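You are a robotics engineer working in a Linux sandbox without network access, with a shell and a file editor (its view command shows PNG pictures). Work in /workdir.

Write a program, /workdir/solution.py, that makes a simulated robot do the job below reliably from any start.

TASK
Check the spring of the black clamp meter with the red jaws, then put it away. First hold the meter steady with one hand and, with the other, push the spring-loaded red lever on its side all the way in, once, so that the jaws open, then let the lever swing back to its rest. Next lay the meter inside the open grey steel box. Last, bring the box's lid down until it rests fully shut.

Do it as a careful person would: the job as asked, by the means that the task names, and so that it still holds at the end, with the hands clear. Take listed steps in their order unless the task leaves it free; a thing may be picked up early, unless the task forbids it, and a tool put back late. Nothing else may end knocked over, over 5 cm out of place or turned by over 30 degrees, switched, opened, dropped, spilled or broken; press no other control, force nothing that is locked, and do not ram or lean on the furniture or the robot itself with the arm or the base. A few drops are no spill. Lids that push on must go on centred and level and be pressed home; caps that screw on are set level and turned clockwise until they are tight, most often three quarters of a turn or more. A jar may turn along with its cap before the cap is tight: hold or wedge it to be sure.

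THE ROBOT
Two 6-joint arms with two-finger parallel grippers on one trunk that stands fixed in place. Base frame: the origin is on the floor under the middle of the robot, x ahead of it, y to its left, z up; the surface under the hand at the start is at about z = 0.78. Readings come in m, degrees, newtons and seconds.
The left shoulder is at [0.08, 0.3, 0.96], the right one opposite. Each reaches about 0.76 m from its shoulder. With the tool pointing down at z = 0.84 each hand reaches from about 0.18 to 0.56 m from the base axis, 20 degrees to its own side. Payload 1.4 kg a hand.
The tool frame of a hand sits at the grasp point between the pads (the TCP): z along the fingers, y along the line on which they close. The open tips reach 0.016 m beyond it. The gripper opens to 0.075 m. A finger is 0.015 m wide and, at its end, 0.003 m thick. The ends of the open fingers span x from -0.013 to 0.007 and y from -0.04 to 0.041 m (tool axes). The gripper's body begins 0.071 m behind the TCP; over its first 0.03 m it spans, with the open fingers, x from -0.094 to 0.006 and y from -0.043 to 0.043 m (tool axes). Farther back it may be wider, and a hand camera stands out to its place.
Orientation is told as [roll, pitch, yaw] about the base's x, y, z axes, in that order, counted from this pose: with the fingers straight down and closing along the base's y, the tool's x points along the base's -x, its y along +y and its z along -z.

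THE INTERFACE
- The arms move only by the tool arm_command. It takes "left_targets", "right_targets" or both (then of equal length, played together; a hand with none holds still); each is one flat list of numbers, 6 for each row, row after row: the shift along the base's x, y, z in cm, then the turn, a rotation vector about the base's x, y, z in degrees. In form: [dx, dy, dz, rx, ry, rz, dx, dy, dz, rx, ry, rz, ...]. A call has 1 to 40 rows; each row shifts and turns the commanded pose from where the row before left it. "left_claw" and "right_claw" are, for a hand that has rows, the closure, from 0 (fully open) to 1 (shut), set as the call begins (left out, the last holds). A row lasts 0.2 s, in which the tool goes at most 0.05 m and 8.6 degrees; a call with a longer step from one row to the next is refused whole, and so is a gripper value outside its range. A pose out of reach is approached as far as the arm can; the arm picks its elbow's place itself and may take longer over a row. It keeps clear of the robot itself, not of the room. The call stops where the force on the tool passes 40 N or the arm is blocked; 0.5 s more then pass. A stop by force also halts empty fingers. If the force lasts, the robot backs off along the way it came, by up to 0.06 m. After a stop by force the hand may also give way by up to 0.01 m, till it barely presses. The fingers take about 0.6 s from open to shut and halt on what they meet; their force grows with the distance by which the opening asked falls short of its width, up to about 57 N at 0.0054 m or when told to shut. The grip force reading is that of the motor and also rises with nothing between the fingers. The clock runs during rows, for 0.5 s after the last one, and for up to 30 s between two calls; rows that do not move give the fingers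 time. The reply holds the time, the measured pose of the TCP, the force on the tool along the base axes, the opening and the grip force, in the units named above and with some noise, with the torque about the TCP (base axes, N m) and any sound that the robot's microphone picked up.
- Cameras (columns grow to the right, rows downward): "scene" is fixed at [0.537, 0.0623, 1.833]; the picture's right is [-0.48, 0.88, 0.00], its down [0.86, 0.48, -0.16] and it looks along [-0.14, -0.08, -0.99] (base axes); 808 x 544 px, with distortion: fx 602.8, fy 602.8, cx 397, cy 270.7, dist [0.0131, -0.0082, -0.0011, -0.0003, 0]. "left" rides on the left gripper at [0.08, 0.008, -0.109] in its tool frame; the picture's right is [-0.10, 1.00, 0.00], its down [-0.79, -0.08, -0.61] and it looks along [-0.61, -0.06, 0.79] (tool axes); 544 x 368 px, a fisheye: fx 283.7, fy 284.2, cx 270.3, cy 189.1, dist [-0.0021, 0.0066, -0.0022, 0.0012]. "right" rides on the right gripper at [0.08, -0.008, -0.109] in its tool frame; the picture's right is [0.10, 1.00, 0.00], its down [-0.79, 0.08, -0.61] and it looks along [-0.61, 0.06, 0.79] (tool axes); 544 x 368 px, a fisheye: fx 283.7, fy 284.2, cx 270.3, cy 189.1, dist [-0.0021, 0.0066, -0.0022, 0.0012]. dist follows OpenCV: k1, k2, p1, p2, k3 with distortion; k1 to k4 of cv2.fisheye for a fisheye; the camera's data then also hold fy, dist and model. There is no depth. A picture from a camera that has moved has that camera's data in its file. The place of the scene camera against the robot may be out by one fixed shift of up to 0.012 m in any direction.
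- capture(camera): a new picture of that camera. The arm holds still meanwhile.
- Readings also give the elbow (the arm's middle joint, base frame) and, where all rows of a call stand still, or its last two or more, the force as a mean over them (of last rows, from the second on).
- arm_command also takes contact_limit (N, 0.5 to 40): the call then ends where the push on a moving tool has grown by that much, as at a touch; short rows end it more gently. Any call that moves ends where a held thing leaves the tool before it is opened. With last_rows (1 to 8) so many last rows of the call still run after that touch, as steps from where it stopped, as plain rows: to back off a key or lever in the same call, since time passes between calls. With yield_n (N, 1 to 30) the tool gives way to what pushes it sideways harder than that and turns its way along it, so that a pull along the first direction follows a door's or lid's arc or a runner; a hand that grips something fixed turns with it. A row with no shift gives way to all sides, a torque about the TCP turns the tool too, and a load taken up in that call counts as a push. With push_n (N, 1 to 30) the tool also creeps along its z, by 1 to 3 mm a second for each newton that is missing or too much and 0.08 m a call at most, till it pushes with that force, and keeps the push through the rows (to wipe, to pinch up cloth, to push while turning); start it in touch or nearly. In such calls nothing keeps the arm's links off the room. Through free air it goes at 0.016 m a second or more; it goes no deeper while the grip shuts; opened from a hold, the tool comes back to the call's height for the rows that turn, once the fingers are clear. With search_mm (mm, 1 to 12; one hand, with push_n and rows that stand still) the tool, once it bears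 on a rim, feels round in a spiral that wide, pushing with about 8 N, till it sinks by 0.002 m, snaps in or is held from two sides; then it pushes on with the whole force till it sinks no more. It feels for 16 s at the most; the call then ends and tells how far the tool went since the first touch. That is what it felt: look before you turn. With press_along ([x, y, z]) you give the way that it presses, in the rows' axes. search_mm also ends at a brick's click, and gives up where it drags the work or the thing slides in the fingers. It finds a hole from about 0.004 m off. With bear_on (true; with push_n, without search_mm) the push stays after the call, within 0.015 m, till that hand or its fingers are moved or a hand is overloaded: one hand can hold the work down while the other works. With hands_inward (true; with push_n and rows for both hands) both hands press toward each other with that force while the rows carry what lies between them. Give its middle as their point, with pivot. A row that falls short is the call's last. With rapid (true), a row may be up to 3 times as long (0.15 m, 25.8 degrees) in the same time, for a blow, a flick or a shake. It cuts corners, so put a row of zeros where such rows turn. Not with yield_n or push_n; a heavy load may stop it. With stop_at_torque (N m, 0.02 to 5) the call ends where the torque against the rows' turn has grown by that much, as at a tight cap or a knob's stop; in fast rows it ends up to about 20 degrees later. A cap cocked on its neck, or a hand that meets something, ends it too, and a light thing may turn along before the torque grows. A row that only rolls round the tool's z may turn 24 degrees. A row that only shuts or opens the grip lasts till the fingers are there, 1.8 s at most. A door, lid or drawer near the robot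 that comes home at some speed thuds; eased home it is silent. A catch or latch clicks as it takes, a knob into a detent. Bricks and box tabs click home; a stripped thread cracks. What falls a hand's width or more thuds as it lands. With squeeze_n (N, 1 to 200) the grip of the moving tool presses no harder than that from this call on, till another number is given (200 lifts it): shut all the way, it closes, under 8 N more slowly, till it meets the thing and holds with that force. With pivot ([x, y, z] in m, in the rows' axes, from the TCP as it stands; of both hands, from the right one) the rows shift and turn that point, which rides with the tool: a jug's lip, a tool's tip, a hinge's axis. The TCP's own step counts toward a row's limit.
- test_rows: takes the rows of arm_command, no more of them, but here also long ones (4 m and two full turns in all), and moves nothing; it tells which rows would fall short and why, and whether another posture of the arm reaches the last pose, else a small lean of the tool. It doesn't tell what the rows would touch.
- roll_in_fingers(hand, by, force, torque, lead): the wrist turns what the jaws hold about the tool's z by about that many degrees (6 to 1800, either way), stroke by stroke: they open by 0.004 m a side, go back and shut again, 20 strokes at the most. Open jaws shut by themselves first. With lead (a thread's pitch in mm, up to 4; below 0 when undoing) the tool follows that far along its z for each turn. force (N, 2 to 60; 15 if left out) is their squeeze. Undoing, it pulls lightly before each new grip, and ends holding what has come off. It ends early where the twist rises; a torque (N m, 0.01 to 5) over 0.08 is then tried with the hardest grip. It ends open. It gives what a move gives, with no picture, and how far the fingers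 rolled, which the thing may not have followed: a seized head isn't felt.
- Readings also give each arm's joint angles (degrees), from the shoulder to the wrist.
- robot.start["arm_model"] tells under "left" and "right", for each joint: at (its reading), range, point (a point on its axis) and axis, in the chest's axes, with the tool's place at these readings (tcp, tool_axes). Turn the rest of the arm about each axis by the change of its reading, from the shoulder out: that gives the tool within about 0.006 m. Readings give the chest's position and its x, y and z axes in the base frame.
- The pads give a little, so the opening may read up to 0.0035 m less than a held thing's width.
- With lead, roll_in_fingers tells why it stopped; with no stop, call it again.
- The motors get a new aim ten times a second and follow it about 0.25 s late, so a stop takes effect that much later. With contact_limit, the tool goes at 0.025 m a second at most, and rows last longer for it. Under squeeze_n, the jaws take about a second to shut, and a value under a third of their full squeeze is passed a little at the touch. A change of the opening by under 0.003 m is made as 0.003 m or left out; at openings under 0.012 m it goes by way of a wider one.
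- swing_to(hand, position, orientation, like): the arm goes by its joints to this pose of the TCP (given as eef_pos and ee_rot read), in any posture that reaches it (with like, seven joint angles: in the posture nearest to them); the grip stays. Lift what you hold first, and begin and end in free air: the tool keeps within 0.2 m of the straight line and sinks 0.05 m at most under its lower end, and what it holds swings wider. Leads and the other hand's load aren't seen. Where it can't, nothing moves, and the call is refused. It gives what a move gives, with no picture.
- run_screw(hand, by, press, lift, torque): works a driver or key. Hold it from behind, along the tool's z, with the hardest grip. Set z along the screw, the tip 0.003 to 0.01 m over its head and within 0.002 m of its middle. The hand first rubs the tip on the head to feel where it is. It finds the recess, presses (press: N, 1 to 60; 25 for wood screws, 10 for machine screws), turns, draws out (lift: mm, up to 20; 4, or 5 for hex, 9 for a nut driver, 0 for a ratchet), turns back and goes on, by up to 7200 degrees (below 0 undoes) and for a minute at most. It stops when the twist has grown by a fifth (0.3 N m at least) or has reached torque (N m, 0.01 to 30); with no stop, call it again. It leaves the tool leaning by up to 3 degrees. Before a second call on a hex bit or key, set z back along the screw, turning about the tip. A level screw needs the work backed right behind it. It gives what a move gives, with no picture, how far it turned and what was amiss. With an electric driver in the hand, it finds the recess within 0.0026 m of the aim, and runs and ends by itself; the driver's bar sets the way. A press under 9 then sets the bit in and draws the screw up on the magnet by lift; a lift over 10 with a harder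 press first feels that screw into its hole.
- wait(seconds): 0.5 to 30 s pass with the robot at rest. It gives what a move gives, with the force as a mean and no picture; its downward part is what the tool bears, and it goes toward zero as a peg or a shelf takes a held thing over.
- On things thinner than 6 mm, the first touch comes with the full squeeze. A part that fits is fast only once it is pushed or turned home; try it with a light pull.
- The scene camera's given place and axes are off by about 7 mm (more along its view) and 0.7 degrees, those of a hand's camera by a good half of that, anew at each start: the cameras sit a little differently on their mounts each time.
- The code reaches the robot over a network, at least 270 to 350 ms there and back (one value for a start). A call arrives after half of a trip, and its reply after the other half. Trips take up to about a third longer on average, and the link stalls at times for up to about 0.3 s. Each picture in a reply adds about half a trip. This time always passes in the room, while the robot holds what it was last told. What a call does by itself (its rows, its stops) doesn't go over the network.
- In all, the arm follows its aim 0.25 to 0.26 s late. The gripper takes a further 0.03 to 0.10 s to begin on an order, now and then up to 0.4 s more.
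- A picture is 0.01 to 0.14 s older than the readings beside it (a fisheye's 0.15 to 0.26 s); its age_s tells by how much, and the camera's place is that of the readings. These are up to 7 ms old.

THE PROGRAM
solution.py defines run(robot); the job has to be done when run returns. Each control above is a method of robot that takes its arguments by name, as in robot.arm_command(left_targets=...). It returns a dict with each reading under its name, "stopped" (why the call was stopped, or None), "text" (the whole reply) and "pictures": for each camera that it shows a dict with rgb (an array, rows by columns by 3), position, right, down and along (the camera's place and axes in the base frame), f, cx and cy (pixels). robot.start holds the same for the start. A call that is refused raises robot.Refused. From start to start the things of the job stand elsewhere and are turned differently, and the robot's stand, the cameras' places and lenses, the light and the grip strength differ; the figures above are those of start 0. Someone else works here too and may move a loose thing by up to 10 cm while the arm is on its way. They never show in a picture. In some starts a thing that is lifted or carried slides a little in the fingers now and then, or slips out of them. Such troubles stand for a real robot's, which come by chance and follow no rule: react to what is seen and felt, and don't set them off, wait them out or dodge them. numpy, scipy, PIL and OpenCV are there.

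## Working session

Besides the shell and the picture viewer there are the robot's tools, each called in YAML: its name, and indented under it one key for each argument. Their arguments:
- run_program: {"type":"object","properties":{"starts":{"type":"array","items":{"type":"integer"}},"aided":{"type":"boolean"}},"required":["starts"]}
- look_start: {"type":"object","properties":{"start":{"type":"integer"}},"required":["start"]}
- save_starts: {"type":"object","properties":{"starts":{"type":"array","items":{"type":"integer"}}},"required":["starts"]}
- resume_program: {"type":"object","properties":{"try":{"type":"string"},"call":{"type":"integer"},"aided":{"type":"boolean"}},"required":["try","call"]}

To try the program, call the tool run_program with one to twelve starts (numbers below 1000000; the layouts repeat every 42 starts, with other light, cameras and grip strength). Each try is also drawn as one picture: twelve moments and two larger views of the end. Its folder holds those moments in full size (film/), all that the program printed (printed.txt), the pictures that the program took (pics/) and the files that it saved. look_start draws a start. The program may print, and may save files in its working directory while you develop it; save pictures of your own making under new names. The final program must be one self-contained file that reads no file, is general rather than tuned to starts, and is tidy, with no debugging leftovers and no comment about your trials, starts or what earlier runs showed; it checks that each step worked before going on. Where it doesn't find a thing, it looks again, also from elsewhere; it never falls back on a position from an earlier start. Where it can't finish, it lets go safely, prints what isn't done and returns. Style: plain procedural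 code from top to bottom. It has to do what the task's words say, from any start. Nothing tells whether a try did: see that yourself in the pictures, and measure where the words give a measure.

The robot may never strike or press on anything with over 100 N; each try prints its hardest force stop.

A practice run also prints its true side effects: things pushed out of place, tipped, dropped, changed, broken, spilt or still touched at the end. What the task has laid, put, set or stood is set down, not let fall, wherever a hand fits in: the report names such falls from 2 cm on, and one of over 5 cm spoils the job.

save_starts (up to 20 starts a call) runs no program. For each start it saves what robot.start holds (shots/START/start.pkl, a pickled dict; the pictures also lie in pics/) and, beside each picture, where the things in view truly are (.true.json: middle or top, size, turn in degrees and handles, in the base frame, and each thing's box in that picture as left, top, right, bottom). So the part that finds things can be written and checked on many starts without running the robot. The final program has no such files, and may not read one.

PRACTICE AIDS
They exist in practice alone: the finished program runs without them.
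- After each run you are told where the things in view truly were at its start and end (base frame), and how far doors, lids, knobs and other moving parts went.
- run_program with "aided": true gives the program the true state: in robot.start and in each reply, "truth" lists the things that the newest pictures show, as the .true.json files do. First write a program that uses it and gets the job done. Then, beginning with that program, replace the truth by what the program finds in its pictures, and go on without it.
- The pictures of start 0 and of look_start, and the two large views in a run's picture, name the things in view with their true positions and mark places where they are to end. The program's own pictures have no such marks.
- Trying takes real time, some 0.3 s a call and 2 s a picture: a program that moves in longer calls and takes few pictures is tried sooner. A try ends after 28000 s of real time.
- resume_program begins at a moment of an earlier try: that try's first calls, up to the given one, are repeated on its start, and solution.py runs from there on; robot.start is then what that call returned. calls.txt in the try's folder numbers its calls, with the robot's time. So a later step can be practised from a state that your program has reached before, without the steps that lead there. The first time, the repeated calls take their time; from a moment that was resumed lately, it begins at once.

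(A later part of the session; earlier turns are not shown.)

```bash
cd /workdir/dev; cat parts/40_vision* parts/50_clearance*
```

```text
# ---------------------------------------------------------------- vision

FAR = 5.0


def make_view(picture, camera, robot_balls):
    """A picture with its camera's pose, its colour maps and, for each pixel, how far off the robot shows in it."""
    view = dict(picture, camera=camera)
    rgb = cv2.GaussianBlur(picture["rgb"].astype(np.float32), (0, 0), 0.7)
    light = rgb.mean(2)
    reach = np.full(light.shape, FAR, np.float32)
    balls = place_balls(inverse(camera), robot_balls)
    balls = balls[balls[:, 2] > 0.02, None]
    across, turn = unit(np.cross(balls[..., :3], (0.6, 0.8, 0))), np.linspace(0, 2 * np.pi, 13)[:-1, None]
    rings = np.cos(turn) * across + np.sin(turn) * np.cross(unit(balls[..., :3]), across)
    rings, distances = project(view, balls[..., :3] + balls[..., 3:] * rings), np.linalg.norm(balls[:, 0, :3], axis=1)
    for k in np.argsort(-distances):
        cv2.fillConvexPoly(reach, np.round(rings[k]).astype(np.int32), float(distances[k]))
    reach[:2], reach[-2:], reach[:, :2], reach[:, -2:] = 0, 0, 0, 0
    r, g, b = np.moveaxis(np.log(cv2.GaussianBlur(rgb, (0, 0), 0.6) + 6), 2, 0)
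    warm, hue = r - b, r + b - 2 * g
    wood = (reach == FAR) & (light > 60) & (light < 235) & (warm > 0.14) & (warm < 0.65) & (abs(hue + 0.14) < 0.16)
    level, warmth, tint = 130.0, 0.38, -0.13
    if wood.mean() > 0.02:
        level, warmth, tint = np.percentile(light[wood], 65), np.percentile(warm[wood], 60), np.median(hue[wood])
    off_steel = np.hypot(warm - warmth + 0.32, 0.5 * (hue - tint - 0.11))
    view["reach"], view["wood"] = reach, wood.astype(np.float32)
    view["maps"] = np.stack([np.clip((r - g - (warmth + tint) / 2 - 0.1) / 0.7, 0, 1),
                             np.clip(light / level, 0, 1.5),
                             np.clip(1.6 - 1.6 * light / level, 0, 1.6),
                             np.clip(1.15 - off_steel / 0.25, 0, 1)], -1).astype(np.float32)
    return view


def project(view, points):
    """Pixels of points in the camera's frame."""
    k, (x, y, z) = view["dist"], np.moveaxis(points, -1, 0)
    if view["model"] == "fisheye":
        r = np.hypot(x, y) + 1e-12
        t = np.arctan2(r, z)
        t2 = np.minimum(t * t, 2.5)
        s = t * (1 + t2 * (k[0] + t2 * (k[1] + t2 * (k[2] + t2 * k[3])))) / r
        u, v = x * s, y * s
    else:
        x, y = x / np.maximum(z, 0.01), y / np.maximum(z, 0.01)
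        r2 = np.minimum(x * x + y * y, 2.0)
        s = 1 + r2 * (k[0] + r2 * (k[1] + r2 * k[4]))
        u = x * s + 2 * k[2] * x * y + k[3] * (r2 + 2 * x * x)
        v = y * s + k[2] * (r2 + 2 * y * y) + 2 * k[3] * x * y
    return np.stack([u * view["f"] + view["cx"], v * view["fy"] + view["cy"]], -1)


def sample(image, pixels):
    return cv2.remap(image, pixels.astype(np.float32), None, cv2.INTER_LINEAR)


def shows(view, pixels, distance=FAR - 1):
    """Whether the pixels are in the picture and clear of the robot up to that distance."""
    return cv2.remap(view["reach"], pixels.astype(np.float32), None, cv2.INTER_NEAREST) > distance


def crosses(origin, rays, low, high):
    """Where rays from the origin enter a block, in lengths of each ray; infinite where they miss it."""
    rays = np.where(abs(rays) < 1e-9, 1e-9, rays)
    a, b = (np.array(low) - origin) / rays, (np.array(high) - origin) / rays
    enter, leave = np.minimum(a, b).max(-1), np.maximum(a, b).min(-1)
    return np.where((enter < leave) & (leave > 0), enter, np.inf)


def outline(view, model, T, angle):
    """The model's visible edges: points in its frame, which move, colours, normals in the picture, free distance.

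    A dark or grey edge does not show against the robot either.
    """
    edges = np.vstack([model["edges"]] * 2)
    sign = np.repeat([1, -1], len(model["edges"]))[:, None]
    moves, colour, seen = edges[:, 14] > 0, edges[:, 13].astype(int), inverse(view["camera"]) @ T
    eyes = inverse(seen)[:3, 3], inverse(seen @ hinged(model, angle))[:3, 3]
    across = np.cross(edges[:, 3:6], unit(edges[:, :3] - np.where(moves[:, None], eyes[1], eyes[0])))
    outward = sign * unit(across)
    points = edges[:, :3] + edges[:, 12:13] * outward
    keep = (np.sum(outward * edges[:, 6:9], 1) >= 0) & (np.sum(outward * edges[:, 9:12], 1) >= 0)
    keep &= np.linalg.norm(across, axis=1) > 0.3
    beside = posed(model, points + 0.0015 * outward, moves, angle)
    for low, high, block_moves in model["blocks"]:
        local = place(hinged(model, -angle * block_moves), beside) - eyes[block_moves]
        entry = crosses(eyes[block_moves], local, np.add(low, 0.001), np.subtract(high, 0.001))
        keep &= np.where(colour == STEEL, np.isinf(entry) | (moves == block_moves), entry > 1)
    inside, ahead = (place(seen, posed(model, p, moves, angle)) for p in (points, points + 0.001 * edges[:, 3:6]))
    pixels = project(view, inside)
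    normals = unit(project(view, ahead) - pixels)[:, ::-1] * [1, -1]
    normals *= np.sign(np.sum(normals * (project(view, place(seen, beside)) - pixels), 1))[:, None]
    distance = np.where(colour < DARK, np.linalg.norm(inside, axis=1), FAR - 1)
    keep &= (inside[:, 2] > 0.02) & shows(view, pixels[None], distance)[0]
    return points[keep], moves[keep], colour[keep], normals[keep], distance[keep]


def posed(model, points, moves, angle):
    return np.where(moves[:, None], place(hinged(model, angle), points), points)


def contrast(step):
    """The step in each colour map from inside an edge to outside it, and the same for an edge of any colour."""
    return np.concatenate([step, np.maximum(step[..., [STEEL]], 1.3 * abs(step[..., [BRIGHT]]))], -1)


def find_edges(view, pixels, normals, colour, distance, span):
    """How far along its normal each edge lies in the picture, and how clear it is (0 to 1)."""
    steps = np.arange(-span - 2, span + 2.1, 0.5)
    across = pixels[:, None] + steps[:, None] * normals[:, None]
    sideways = normals[:, None, ::-1] * [1, -1]
    values = sum(sample(view["maps"], across + k * sideways) for k in (-1.2, 0, 1.2)) / 3
    free, steps, rows = shows(view, across, distance[:, None]), steps[3:-3], np.arange(len(pixels))
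    drop = contrast(values[:, :-6] - values[:, 6:])[rows, :, colour] * (free[:, :-6] & free[:, 6:])
    peak = (drop[:, 1:-1] >= drop[:, :-2]) & (drop[:, 1:-1] > drop[:, 2:])
    best = 1 + np.argmax(peak * drop[:, 1:-1] * np.exp(-0.5 * (steps[1:-1] / span) ** 2), 1)
    before, top, after = (drop[rows, best + k] for k in (-1, 0, 1))
    exact = np.clip((before - after) / np.minimum(2 * (before - 2 * top + after), -1e-6), -1, 1)
    return steps[best] + 0.5 * exact, np.clip((top - 0.08) / 0.22, 0, 1) * peak[rows, best - 1]


def moved(guess, x):
    """The guess's pose and hinge angle, changed by seven numbers that count in its spreads."""
    x = np.moveaxis(x * guess["spread"], -1, 0)
    change = guess["pivot"] @ shift(*x[:3]) @ spin(*x[3:6]) @ inverse(guess["pivot"])
    return change @ guess["pose"], guess["angle"] + x[6]


def fit(view, model, guess, x, spans):
    """Moves the model until its outline lies on the picture's edges, searching ever nearer to it."""
    def pixels_at(x):
        T, angle = moved(guess, x)
        return project(view, place(inverse(view["camera"]) @ T, posed(model, points, moves, angle)))

    match, moves = np.zeros(0), np.zeros(0, bool)
    for span in spans:
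        points, moves, colour, normals, distance = outline(view, model, *moved(guess, x))
        if len(points) < 12:
            match = np.zeros(len(points))
            break
        pixels = pixels_at(x)
        offset, clear = find_edges(view, pixels, normals, colour, distance, span)
        J = np.stack([np.sum((pixels_at(x + 0.01 * e) - pixels) * normals, 1) / 0.01 for e in np.eye(7)], 1)
        step, noise = np.zeros(7), 1.5 + span / 2
        for scale in (1, 0.6, 0.4, 0.3, 0.3):
            weight = clear / (1 + ((offset - J @ step) / (scale * span)) ** 2) ** 2 / noise ** 2
            step = np.linalg.solve(J.T @ (weight[:, None] * J) + np.eye(7), J.T @ (weight * offset) - x)
        x, match = x + step, clear * (abs(offset - J @ step) < 1.5)
    T, angle = moved(guess, x)
    return {"pose": T, "angle": angle, "points": len(match), "match": match.sum() / max(len(match), 1),
            "moving": match[moves].sum(), "score": match.sum() - 0.3 * len(match) - x @ x}


def locate(view, model, T, angle, spread, pivot=None, span=10):
    """The best fit of the model near the pose T and the hinge angle.

    spread tells how far they may be out: x, y, z and three turns in the pivot's frame, and the hinge angle.
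    """
    guess = {"pose": T, "angle": angle, "spread": np.array(spread), "pivot": T if pivot is None else pivot}
    trials = np.random.default_rng(0).normal(0, 1.2, (3000, 7)) * [1, 1, 1, 1, 1, 1, 0]
    trials[0] = 0
    points, moves, colour, normals, distance = outline(view, model, T, angle)
    best = []
    if len(points) >= 12:
        pixels = project(view, place(inverse(view["camera"]) @ moved(guess, trials)[0], posed(model, points, moves, angle)))
        maps, each = cv2.GaussianBlur(view["maps"], (0, 0), span / 3), np.arange(len(points))
        step = contrast(sample(maps, pixels - span / 2 * normals) - sample(maps, pixels + span / 2 * normals))
        best = np.argsort(-np.sum(np.clip(step[:, each, colour], -0.1, 0.4) * shows(view, pixels, distance), 1))[:3]
    spans = [s for s in (12, 8, 5, 3, 2, 2) if s <= span]
    return max((fit(view, model, guess, trials[k], spans) for k in [0, *best]), key=lambda found: found["score"])


def top_view(view, T, half, cell):
    """The colour maps laid on the x-y plane of T, and where that plane can be seen."""
    x, y = np.meshgrid(*(cell * np.arange(-round(h / cell), round(h / cell) + 1) for h in half))
    points = place(inverse(view["camera"]) @ T, vector(x, y, 0))
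    pixels = project(view, points)
    return sample(view["maps"], pixels), shows(view, pixels) & (points[..., 2] > 0.02), x, y


def bench_edge(view):
    """How far ahead of the robot the wooden top begins."""
    x, y = np.meshgrid(np.arange(0.18, 0.54, 0.004), np.arange(-0.6, 0.6, 0.004))
    pixels = project(view, place(inverse(view["camera"]), vector(x, y, TABLE)))
    seen = shows(view, pixels)
    share = np.sum(sample(view["wood"] * view["maps"][..., BRIGHT], pixels) * seen, 0) / np.maximum(seen.sum(0), 1)
    return x[0, 7 + np.argmax(np.convolve(share, np.repeat([1, -1], 7), "valid"))]


def best_matches(maps, patterns, x, y, T):
    """The poses on the plane of T at which the patterns, each given with its yaw, score highest; no two alike."""
    hits, poses = [], []
    for yaw, pattern in patterns:
        score = sum(cv2.filter2D(m.astype(np.float32), -1, p.astype(np.float32), borderType=cv2.BORDER_CONSTANT)
                    for m, p in zip(maps, pattern))
        for _ in range(2):
            at = np.unravel_index(np.argmax(score), score.shape)
            hits.append((score[at], x[at], y[at], yaw))
            score[np.hypot(x - x[at], y - y[at]) < 0.06] = -np.inf
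    for _, u, v, yaw in sorted(hits, reverse=True):
        found = T @ shift(u, v, 0) @ spin(0, 0, yaw)
        if len(poses) < 6 and not any(near(found, other, 0.04, 25) for other in poses):
            poses.append(found)
    return poses


def meter_pattern(yaw, cell):
    """What the meter looks like from above: weights for the red map and for the dark one."""
    x, y = np.meshgrid(*[cell * np.arange(-round(0.105 / cell), round(0.105 / cell) + 1)] * 2)
    p = place(spin(0, 0, -yaw), vector(x, y, 0))[..., :2]
    body, dial = (np.max(np.maximum(np.array(low[:2]) - p, p - high[:2]), -1) for low, high in (METER_BODY, METER_DIAL))
    rods = METER["edges"][METER["edges"][:, 13] == RED, :2]
    rod = np.linalg.norm(p[..., None, :] - rods, axis=-1).min(-1)
    around = (np.minimum(body, rod - 0.005) < 0.014) & (body > 0.004) & (rod > 0.009)
    red, black, white = (rod < 0.0055) & (body > 0), (body < 0) & (dial > 0.002), dial < -0.002
    return (1.5 * red / red.sum() - around / around.sum() - black / black.sum(),
            black / black.sum() - 0.5 * white / white.sum() - 0.5 * around / around.sum())


def search_meter(view, T, half, yaws):
    """Looks for the meter on the plane of T, within half a window's width and length of it."""
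    cell = 0.003
    maps, seen, x, y = top_view(view, T @ shift(0, 0, 0.008), np.add(half, 0.09), cell)
    dark = np.clip(2.5 * maps[..., DARK] - 1.9, 0, 1)
    patterns = ((yaw, meter_pattern(yaw, cell)) for yaw in yaws)
    return best_matches([maps[..., RED] * seen, (dark - 0.4) * seen], patterns, x, y, T)


def box_pattern(view, T, yaw, angle, cell):
    """The box's silhouette on the plane of T, as the camera would see it there, with a rim round it."""
    n = round(0.3 / cell)
    eye, shape = (inverse(T) @ view["camera"])[:3, 3], np.zeros((2 * n + 1, 2 * n + 1), np.uint8)
    for low, high, moves in BOX["blocks"]:
        at = shift(0, 0, TABLE - T[2, 3]) @ spin(0, 0, yaw) @ hinged(BOX, angle * moves)
        rays = place(at, vector(*grid(*zip(np.maximum(low, (-1, -1, 0.045)), high)))) - eye
        flat = eye[:2] - rays[:, :2] * eye[2] / rays[:, 2:]
        cv2.fillConvexPoly(shape, cv2.convexHull(np.round(flat / cell + n).astype(np.int32)), 1)
    rim = cv2.dilate(shape, np.ones((7, 7), np.uint8)) - shape
    return [(shape - 1.0 * rim) * cell ** 2 / 0.042]


def search_box(view, T, half, angle):
    cell = 0.005
    T = levelled(T, TABLE + 0.05)
    maps, seen, x, y = top_view(view, T, np.add(half, 0.22), cell)
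    steel = maps[..., STEEL] * np.clip(5 * maps[..., BRIGHT] - 1.25, 0, 1) * (maps[..., BRIGHT] < 1.45)
    dim = maps[..., STEEL] * (maps[..., BRIGHT] < 0.45)
    patterns = ((yaw, box_pattern(view, T, yaw, angle, cell)) for yaw in range(0, 360, 5))
    found = best_matches([np.maximum(2 * steel - 1, 0.8 * dim - 1) * seen], patterns, x, y, T)
    return [levelled(T, TABLE) for T in found]


# ---------------------------------------------------------------- keeping clear
# What the program knows of the bench: the poses of the meter and the box, the lid's angle, the bench's near edge.

world = {"meter": None, "box": None, "lid": LID_OPEN, "edge": 0.33}

METER_BALLS = np.array([(x, y, 0, 0.015) for x in np.linspace(-0.0735, 0.0145, 5) for y in (-0.0155, 0.0155)]
                       + [(x, side * y, 0, 0.007) for x, y, _ in JAW[1:] for side in (-1, 1)]
                       + [(*point, LEVER_RADIUS) for point in LEVER[1:]])
LID_HANDLE = (-0.05, -0.008, 0.078), (0.05, 0.008, 0.099)


def room_blocks():
    """Blocks (pose, low corner, high corner) for the robot's plate and the things along the back of the bench."""
    back = shift(world["edge"], 0, TABLE)
    return [(np.eye(4), (-0.2, -0.42, 0.5), (0.13, 0.42, 0.88)), (back, (0.325, -0.7, 0), (1, -0.1, 0.06)),
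            (back, (0.36, 0.28, 0), (1, 0.8, 0.1)), (back, (0.43, -1, 0), (1, 1, 0.25))]


def wall_blocks():
    (x, y, z), inner = BOX_BASE[1], np.subtract(BOX_BASE[1], 0.004)
    return [(world["box"] @ spin(0, 0, turn), low, (x, y, z))
            for turn in (0, 180) for low in ((inner[0], -y, 0), (-x, inner[1], 0))]


def lid_blocks(angle):
    return [(world["box"] @ hinged(BOX, angle), *block) for block in (BOX_LID, LID_HANDLE)]


def box_blocks():
    return [(world["box"], *BOX_BASE)] + lid_blocks(world["lid"])


def meter_blocks():
    return [(world["meter"], *METER_BODY), (world["meter"], (-0.015, -0.048, -0.015), (0.087, 0.032, 0.006))]


def obstacles(with_meter):
    return (room_blocks() + (box_blocks() if world["box"] is not None else [])
            + (meter_blocks() if with_meter and world["meter"] is not None else []))


def clearance(balls, blocks):
    """The least distance from each set of balls to the blocks."""
    balls = balls.astype(np.float32)
    least = np.full(balls.shape[:-1], 1, np.float32)
    for T, low, high in blocks:
        into = inverse(T @ shift(*np.add(low, high) / 2)).astype(np.float32)
        x, y, z = (abs(balls[..., :3] @ into[k, :3] + into[k, 3]) - np.float32(high[k] - low[k]) / 2 for k in range(3))
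        outside = np.sqrt(np.maximum(x, 0) ** 2 + np.maximum(y, 0) ** 2 + np.maximum(z, 0) ** 2)
        least = np.minimum(least, outside + np.minimum(np.maximum(np.maximum(x, y), z), 0))
    return (least - balls[..., 3]).min(-1)


def between(a, b):
    """The least distance between two sets of balls."""
    a, b = a.astype(np.float32), b.astype(np.float32)
    squares = (np.sum(a[..., :3] ** 2, -1)[..., None] + np.sum(b[..., :3] ** 2, -1)[..., None, :]
               - 2 * a[..., :3] @ np.swapaxes(b[..., :3], -1, -2))
    return (np.sqrt(np.maximum(squares, 0)) - a[..., 3:] - b[..., None, :, 3]).min((-1, -2))


def lowest(balls):
    return (balls[..., 2] - balls[..., 3]).min(-1)


def want(value, least, enough):
    """A cost: none from enough on, growing to 1 at least, and infinite short of that."""
    short = (enough - value) / (enough - least)
    return np.where(short > 1, np.inf, np.maximum(short, 0) ** 2)


def reach_cost(hand, T, tool_balls, blocks, least=0.005, enough=0.05):
    """How badly each pose of the tool suits the arm's joints and the room round it."""
    q = joints_for(hand, T)
    cost = want(np.minimum(joint_room(q + [0, 0, 4, 0, 0, 0]), q[..., 2] - JOINT_LOW[2] + 3), 3, 15)
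    good = np.isfinite(cost)
    balls = body_balls(hand, q[good], tool_balls)
    gap = clearance(balls, blocks)
    cost[good] += (2 * want(gap, least, enough) + 4 * want(gap, least, least + 0.008)
                   + want(lowest(balls[..., -14 - len(CAMERA_BALLS):, :]) - TABLE, 0.012, 0.03))
    return cost


def way_out(hand, start, tool_balls, blocks, other_arm):
    """The end of the straight move from start that gains room fastest."""
    ways = unit(vector(*grid(*[np.linspace(-1, 1, 7)] * 2, (0, 0.5, 1, 2))))
    ways = np.vstack([ways * 0.05, ways * 0.1])
    poses = shift(*np.moveaxis(ways[:, None] * np.linspace(0.1, 1, 10)[:, None], -1, 0)) @ start
    q = joints_for(hand, poses)
    balls = body_balls(hand, q, tool_balls)
    gap = np.minimum(clearance(balls, blocks), between(balls[..., ::2, :], other_arm))
    cost = np.exp(-gap / 0.012) + np.exp((TABLE - lowest(balls)) / 0.02) + 0.02 * np.minimum(joint_room(q) - 2, 0) ** 2
    return poses[cost.sum(1).argmin(), -1]


def vantage(hand, mount, point, like, blocks):
    """A pose, near the joint angles like, from which the hand's camera looks down on the point; or None."""
    q = like + np.random.default_rng(0).normal(0, 1, (20000, 6)) * np.linspace(5, 50, 20000)[:, None]
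    T = arm_at(hand, q)[0]
    sight = point - (T @ mount)[:, :3, 3]
    good = ((np.sum(unit(sight) * (T @ mount)[:, :3, 2], 1) > 0.9) & (unit(sight)[:, 2] < -0.55)
            & (abs(np.linalg.norm(sight, axis=1) - 0.33) < 0.1) & (joint_room(q) > 0))
    cost = reach_cost(hand, T[good], hand_balls(OPEN), blocks, 0.035, 0.06) + np.sum((q[good] - like) ** 2, 1) / 900
    return T[good][cost.argmin()] if np.isfinite(cost).any() else None


def route(hand, start, goal, tool_balls, blocks, other_arm, low):
    """Poses of the tool on a free way from start to goal, or None. With low it stays near the bench."""
    def cost_of(q):
        balls = body_balls(hand, q, tool_balls)
        gap = np.minimum(clearance(balls, blocks), lowest(balls) - TABLE + 0.012)
        gap = np.minimum(gap, between(balls[..., ::2, :], other_arm) - 0.005)
        least = np.minimum(0.012, gap[..., [0, -1]].min(-1, keepdims=True) - 0.003)
        steps = np.linalg.norm(np.diff(balls[..., [0, -4, -9], :3], axis=-3), axis=-1).mean(-1)
        steps += 0.001 * abs(np.diff(q[..., 5]))
        weight = 1 + 6 * want(gap, least, 0.055) + low * 25 * (lowest(balls) - TABLE)
        return np.sum((steps + 1e-6) * weight[..., 1:], -1)

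    def joined(knots, n):
        s = np.linspace(0, 1, n, endpoint=False)[:, None]
        legs = [knots[..., k, None, :] * (1 - s) + knots[..., k + 1, None, :] * s for k in range(3)]
        return np.concatenate(legs + [knots[..., 3:, :]], -2)

    ends, chance = joints_for(hand, np.array([start, goal])), np.random.default_rng(0)
    for n, width in ((120, 0.08), (400, 0.16)):
        along, turned = np.sort(chance.uniform(-0.15, 1.15, (2, n, 2)), -1).clip(0, 1)[..., None]
        detour = chance.normal(0, 1, (n, 2, 3)) * np.linspace(0, width, n)[:, None, None]
        detour[..., 2] = abs(detour[..., 2]) * (0.4 if low else 1.5)
        vias = arm_at(hand, ends[0] + turned * (ends[1] - ends[0]))[0]
        vias[..., :3, 3] = start[:3, 3] + along * (goal[:3, 3] - start[:3, 3]) + detour
        knots = np.insert(np.tile(ends, (n, 1, 1)), [1, 1], joints_for(hand, vias).clip(JOINT_LOW + 4, JOINT_HIGH - 4), 1)
        fine = joined(knots[np.argsort(cost_of(joined(knots, 8)))[:12]], 40)
        cost = cost_of(fine)
        if np.isfinite(cost.min()):
            poses = arm_at(hand, fine[cost.argmin()])[0]
            return list(poses)
    return None
```

```bash
cd /workdir/dev; cat parts/60_meter* parts/65_lid*
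```

```text
# ---------------------------------------------------------------- planning the work on the meter
# Grips and pushes are poses of the tool in the meter's frame.

HELD_GAP, PUSH_FORCE = 0.06, 16
HOVER, OVER_BOX = 0.06, 0.07


def grip_at(turn, pitch, front):
    """Fingers round the meter's body, their tips just off the bench, behind the lever by as much as front tells."""
    T = spin(0, 0, turn) @ DOWN @ spin(0, pitch, 0)
    balls = place_balls(T, finger_balls(OPEN))
    balls[:, 2] -= lowest(balls)
    low = balls[balls[:, 2] < 0.022]
    return shift(front - (low[:, 0] + low[:, 3]).max(), 0, -0.0095 - lowest(place_balls(T, finger_balls(OPEN)))) @ T


def push_at(turn, lean, pitch):
    """Shut fingers that lean away from the meter and hold the end of the lever all the way in."""
    T = spin(lean, 0, 0) @ spin(0, pitch, 0) @ spin(0, 0, turn) @ DOWN
    balls = place_balls(T, finger_balls(0))
    rise = -0.0105 + 0.0002 * max(lean - 25, 0) - lowest(balls)
    low = balls[balls[:, 2] + rise < 0.004]
    return shift(0.002 - (low[:, 0] + low[:, 3]).max(), -0.032 - (low[:, 1] + low[:, 3]).max(), rise) @ T


GRIPS = [(grip_at(turn, pitch, front), (pitch / 40) ** 2 + cost)
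         for turn, pitches, fronts in ((180, (-30, -15, 0, 15, 30), ((-0.032, 0), (-0.048, 0.3), (-0.064, 2))),
                                       (0, (-30, -15, 0, 15), ((-0.032, 0.3), (-0.048, 2))))
         for pitch in pitches for front, cost in fronts]
PUSHES = [(push_at(turn, lean, pitch), ((lean - 22) / 18) ** 2 + (pitch / 50) ** 2)
          for turn in (180, 0) for lean in (15, 25, 35, 45) for pitch in (-15, 0, 15, 30)]
PUSH_START, PUSH_HOVER = shift(0.006, -0.028, 0), shift(0.006, -0.055, 0.05)


def leaning(grip, roll):
    """The grip with the hand leaning to one side; the meter will tip up a little as the fingers shut."""
    T = shift(*grip[:3, 3]) @ spin(roll, 0, 0) @ shift(*-grip[:3, 3]) @ grip
    return shift(0, 0, (lowest(place_balls(grip, finger_balls(OPEN))) - lowest(place_balls(T, finger_balls(OPEN))))
                 - 0.0002 * abs(roll)) @ T


def grip_costs(places, roll=0, up=HOVER, enough=0.05):
    """The cost of each grip (last index) with each hand (first index) on the meter at each of its places."""
    blocks = wall_blocks() + lid_blocks(world["lid"]) + room_blocks()
    T = places[:, None] @ np.array([leaning(grip, roll) for grip, _ in GRIPS])
    return np.array([np.maximum(*(reach_cost(hand, shift(0, 0, z) @ T, hand_balls(OPEN), blocks, enough=enough)
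                                  for z in (0, up))) + [cost + (roll / 7) ** 2 for _, cost in GRIPS] for hand in SIDE])


def check_costs(places, grips):
    """For each place of the meter: the cost of the best way to hold it and push its lever there, and that way."""
    holds, pushes = (np.array([T for T, _ in ways]) for ways in (GRIPS, PUSHES))
    gaps = between(place_balls(holds, hand_balls(HELD_GAP))[:, None], place_balls(pushes, hand_balls(0)))
    pair = 2 * want(gaps, 0.01, 0.03) + [cost for _, cost in PUSHES]
    usable, blocks = np.isfinite(pair).any(0), box_blocks() + room_blocks()
    total = np.full((len(places), 2) + pair.shape, np.inf)
    for k, (holder, pusher) in enumerate(OTHER.items()):
        held = np.isfinite(grips[k]).any(1)
        push = np.full((len(places), len(pushes)), np.inf)
        push[np.ix_(held, usable)] = np.max(
            [reach_cost(pusher, places[held, None] @ stage @ pushes[usable], hand_balls(gap), blocks)
             for stage, gap in ((np.eye(4), 0), (PUSH_START, 0), (PUSH_HOVER, OPEN))], 0)
        i, p = np.nonzero(np.isfinite(push))
        aim = straining(pusher, places[i] @ pushes[p], PUSH_FORCE * places[i, :3, 1])
        push[i, p] += want(joint_room(aim + [0, 0, 8, 0, 0, 0]), 0, 6)
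        holding = body_balls(holder, joints_for(holder, places[i, None] @ holds), PALM_BALLS[::3])
        arms = between(holding, body_balls(pusher, aim, PALM_BALLS[::3])[:, None])
        total[i, k, :, p] = grips[k, i] + pair[:, p].T + push[i, p, None] + 3 * want(arms, 0.015, 0.05)
    ways = np.unravel_index(total.reshape(len(places), -1).argmin(1), total.shape[1:])
    return total.min((1, 2, 3)), [(list(SIDE)[k], holds[g], pushes[p]) for k, g, p in zip(*ways)]


def bench_places():
    """Places for the meter on the free bench, and what speaks against each."""
    x, y, yaw = grid(world["edge"] + np.arange(0.04, 0.23, 0.02), np.arange(-0.3, 0.31, 0.025), range(0, 360, 15))
    places = shift(x, y, METER_Z) @ spin(0, 0, yaw)
    balls = place_balls(places, METER_BALLS)
    cost = (want(clearance(balls, box_blocks() + room_blocks()), 0.025, 0.06)
            + want(balls[:, :10, 0].min(1) - world["edge"], 0.02, 0.045))
    return places[np.isfinite(cost)], cost[np.isfinite(cost)]


def box_places():
    """Places for the meter in the box, and the cost of each grip with each hand there."""
    x, y, yaw, turn, roll = grid(np.arange(-0.03, 0.031, 0.015), np.arange(-0.03, 0.031, 0.015),
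                                 np.arange(-30, 31, 10), (0, 180), (-16, -8, 0, 8, 16))
    places = (world["box"] @ shift(x, y, 0.019 + 0.022 * np.sin(np.radians(abs(roll))))
              @ spin(0, 0, yaw + turn) @ spin(roll, 0, 0))
    cost = 2 * want(clearance(place_balls(places, METER_BALLS), wall_blocks()), 0.008, 0.025) + (roll / 10) ** 2
    places, cost = places[np.isfinite(cost)], cost[np.isfinite(cost)]
    return places, grip_costs(places, up=OVER_BOX, enough=0.03) + cost[:, None]


def carry_costs(grips, ends):
    """The cost from each place on, if the meter is carried away from it and set down at one of the ends."""
    return 1.5 + (grips + ends.min(1, keepdims=True)).min((0, 2))


def next_step(checked):
    """The next thing to do with the meter: ("check", holder, grip, push) or ("carry", hand, grip, place, boxed)."""
    places, wary = bench_places()
    places, wary = np.concatenate([world["meter"][None], places]), np.r_[0, wary]
    grips = grip_costs(places)
    inside, ends = box_places()
    onward = carry_costs(grips, ends)
    for _ in range(2):
        onward = np.minimum(onward, carry_costs(grips, grips + (wary + onward)[:, None]))
    if not checked:
        check, ways = check_costs(places, grips)
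        onward = stay = 2 * check + np.minimum(onward, 20)
        for _ in range(2):
            onward = np.minimum(onward, carry_costs(grips, grips + (wary + onward)[:, None]))
        if np.isfinite(stay[0]) and stay[0] <= onward[0] + 1:
            return ("check", *ways[0], stay[0])
        inside, ends = inside[:0], ends[:, :0]
    way = 0.5 * np.linalg.norm(places[1:, :2, 3] - places[0, :2, 3], axis=1)
    rolls = (0, -6, 6, -12, 12)
    takes = np.array([grip_costs(places[:1], roll) for roll in rolls])
    total = takes.min(0) + np.concatenate([ends, (grips + (wary + onward)[:, None])[:, 1:] + way[:, None]], 1)
    if np.isinf(total.min()):
        return None
    k, i, g = np.unravel_index(total.argmin(), total.shape)
    grip = GRIPS[g][0]
    return ("carry", list(SIDE)[k], leaning(grip, rolls[takes[:, k, 0, g].argmin()]), grip,
            np.concatenate([inside, places[1:]])[i], total.min())


# ---------------------------------------------------------------- planning the way of the lid
# The open fingers go round the lid's edge: one tips it forward, the other takes its weight and lets it down.

LID_ANGLES = (96, 88, 79, 70, 60, 50, 40, 30, 21, 12)
LID_ENTRY, LID_EXIT = 0.06, 0.05
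# Places on the lid's lower edge, in the shut box's frame: z points into the lid and y up.
LID_EDGES = ([shift(x, -0.083, 0.054) @ spin(0, 0, 180) @ spin(90, 0, 0) for x in (-0.085, 0, 0.085)]
             + [shift(0.124 * side, y, 0.054) @ spin(0, 0, -90 * side) @ spin(90, 0, 0)
                for side in (-1, 1) for y in (-0.05, -0.02)])


def lid_holds(edge, flip):
    """Poses of the tool, in the shut box's frame, in which the lid rests on one finger, and the cost of each.

    The second cost counts while the other finger has to push the lid.
    """
    dip, skew, twist, depth = grid(range(-24, 49, 12), range(-60, 61, 15), (-24, -12, 0, 12, 24), (0.028, 0.04, 0.054))
    T = edge @ spin(dip, 0, 0) @ spin(0, skew, 0) @ spin(0, 0, twist + 90 - 90 * flip) @ shift(0.003, flip * OPEN / 2, depth - TIP)
    fingers, lid = finger_balls(OPEN), [(np.eye(4), *block) for block in (BOX_LID, LID_HANDLE)]
    lower = fingers[:, 1] * flip < 0
    for _ in range(2):
        T = shift(0, 0, clearance(place_balls(T, fingers[lower]), lid)) @ T
    tips = place(T, [(0, -flip * OPEN / 2, TIP), (0, flip * OPEN / 2, TIP)])
    radius = np.linalg.norm((tips - BOX["hinge"][0])[..., 1:], axis=-1)
    overlap = np.minimum(BOX["hinge"][0][1] - BOX_LID[0][1] - radius, BOX_LID[1][0] - abs(tips[..., 0]))
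    cost = (2 * want(overlap[:, 0], 0.013, 0.025) + 2 * want(clearance(place_balls(T, fingers[~lower]), lid), 0.006, 0.02)
            + 2 * want(clearance(place_balls(T, np.vstack([PALM_BALLS, CAMERA_BALLS])), lid), 0.012, 0.03)
            + (twist / 50) ** 2)
    good = np.isfinite(cost)
    return T[good], cost[good], 2 * want(overlap[good, 1], 0.013, 0.028)


def lid_way(hand, edge, holds, cost, pushing):
    """The cost of the best way of this hand through these holds, its poses from entry to exit, and its last angle."""
    box, room = world["box"], room_blocks() + [(world["box"], *BOX_BASE)]
    total, stages, best = np.zeros(1), [], (np.inf, None, None)
    for angle in LID_ANGLES:
        lid = box @ hinged(BOX, angle)
        T, here = lid @ holds, cost + (pushing if 55 < angle < 90 else 0)
        if stages:
            cosine = (T[:, :3, :3].reshape(-1, 9) @ stages[-1][0][:, :3, :3].reshape(-1, 9).T - 1) / 2
            ways = total + np.where(cosine > np.cos(np.radians(21)), 8 * (1 - cosine), np.inf)
            before, here = ways.argmin(1), here + ways.min(1)
        else:
            before = np.zeros(len(T), int)
            here = here + 2 * np.max([reach_cost(hand, T @ shift(0, 0, -back), hand_balls(OPEN), lid_blocks(LID_OPEN), 0.009, 0.024)
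                                      for back in (0, LID_ENTRY / 2, LID_ENTRY)], 0)
        go = np.flatnonzero(np.isfinite(here))
        here[go] += reach_cost(hand, T[go], hand_balls(OPEN), room, 0.005, 0.015)
        go = np.flatnonzero(np.isfinite(here))
        behind = body_balls(hand, joints_for(hand, T[go]), CAMERA_BALLS)
        here[go] += want(clearance(behind, lid_blocks(angle) + lid_blocks(min(angle + 15, LID_OPEN))), 0.012, 0.04)
        go = np.flatnonzero(np.isfinite(here))
        if not len(go):
            break
        total = here[go]
        stages.append((T[go], before[go]))
        if angle < 55:
            exits = shift(*-LID_EXIT * (lid @ edge)[:3, 2]) @ T[go]
            ends = total + reach_cost(hand, exits, hand_balls(OPEN), room, 0.005, 0.015) + 0.8 * angle
            if ends.min() < best[0]:
                k = ends.argmin()
                way = [exits[k]]
                for poses, earlier in reversed(stages):
                    way, k = [poses[k]] + way, earlier[k]
                best = ends.min(), [way[0] @ shift(0, 0, -LID_ENTRY)] + way, angle
    return best


def plan_lid():
    """The hand that lets the lid down and the poses of its tool in the box's frame, or None."""
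    plans = []
    for edge in LID_EDGES:
        for flip in (-1, 1):
            holds = lid_holds(edge, flip)
            plans += [(*lid_way(hand, edge, *holds), hand) for hand in SIDE]
    cost, way, angle, hand = min(plans, key=lambda plan: plan[0])
    return None if way is None else (hand, inverse(world["box"]) @ np.array(way), cost, angle)
```

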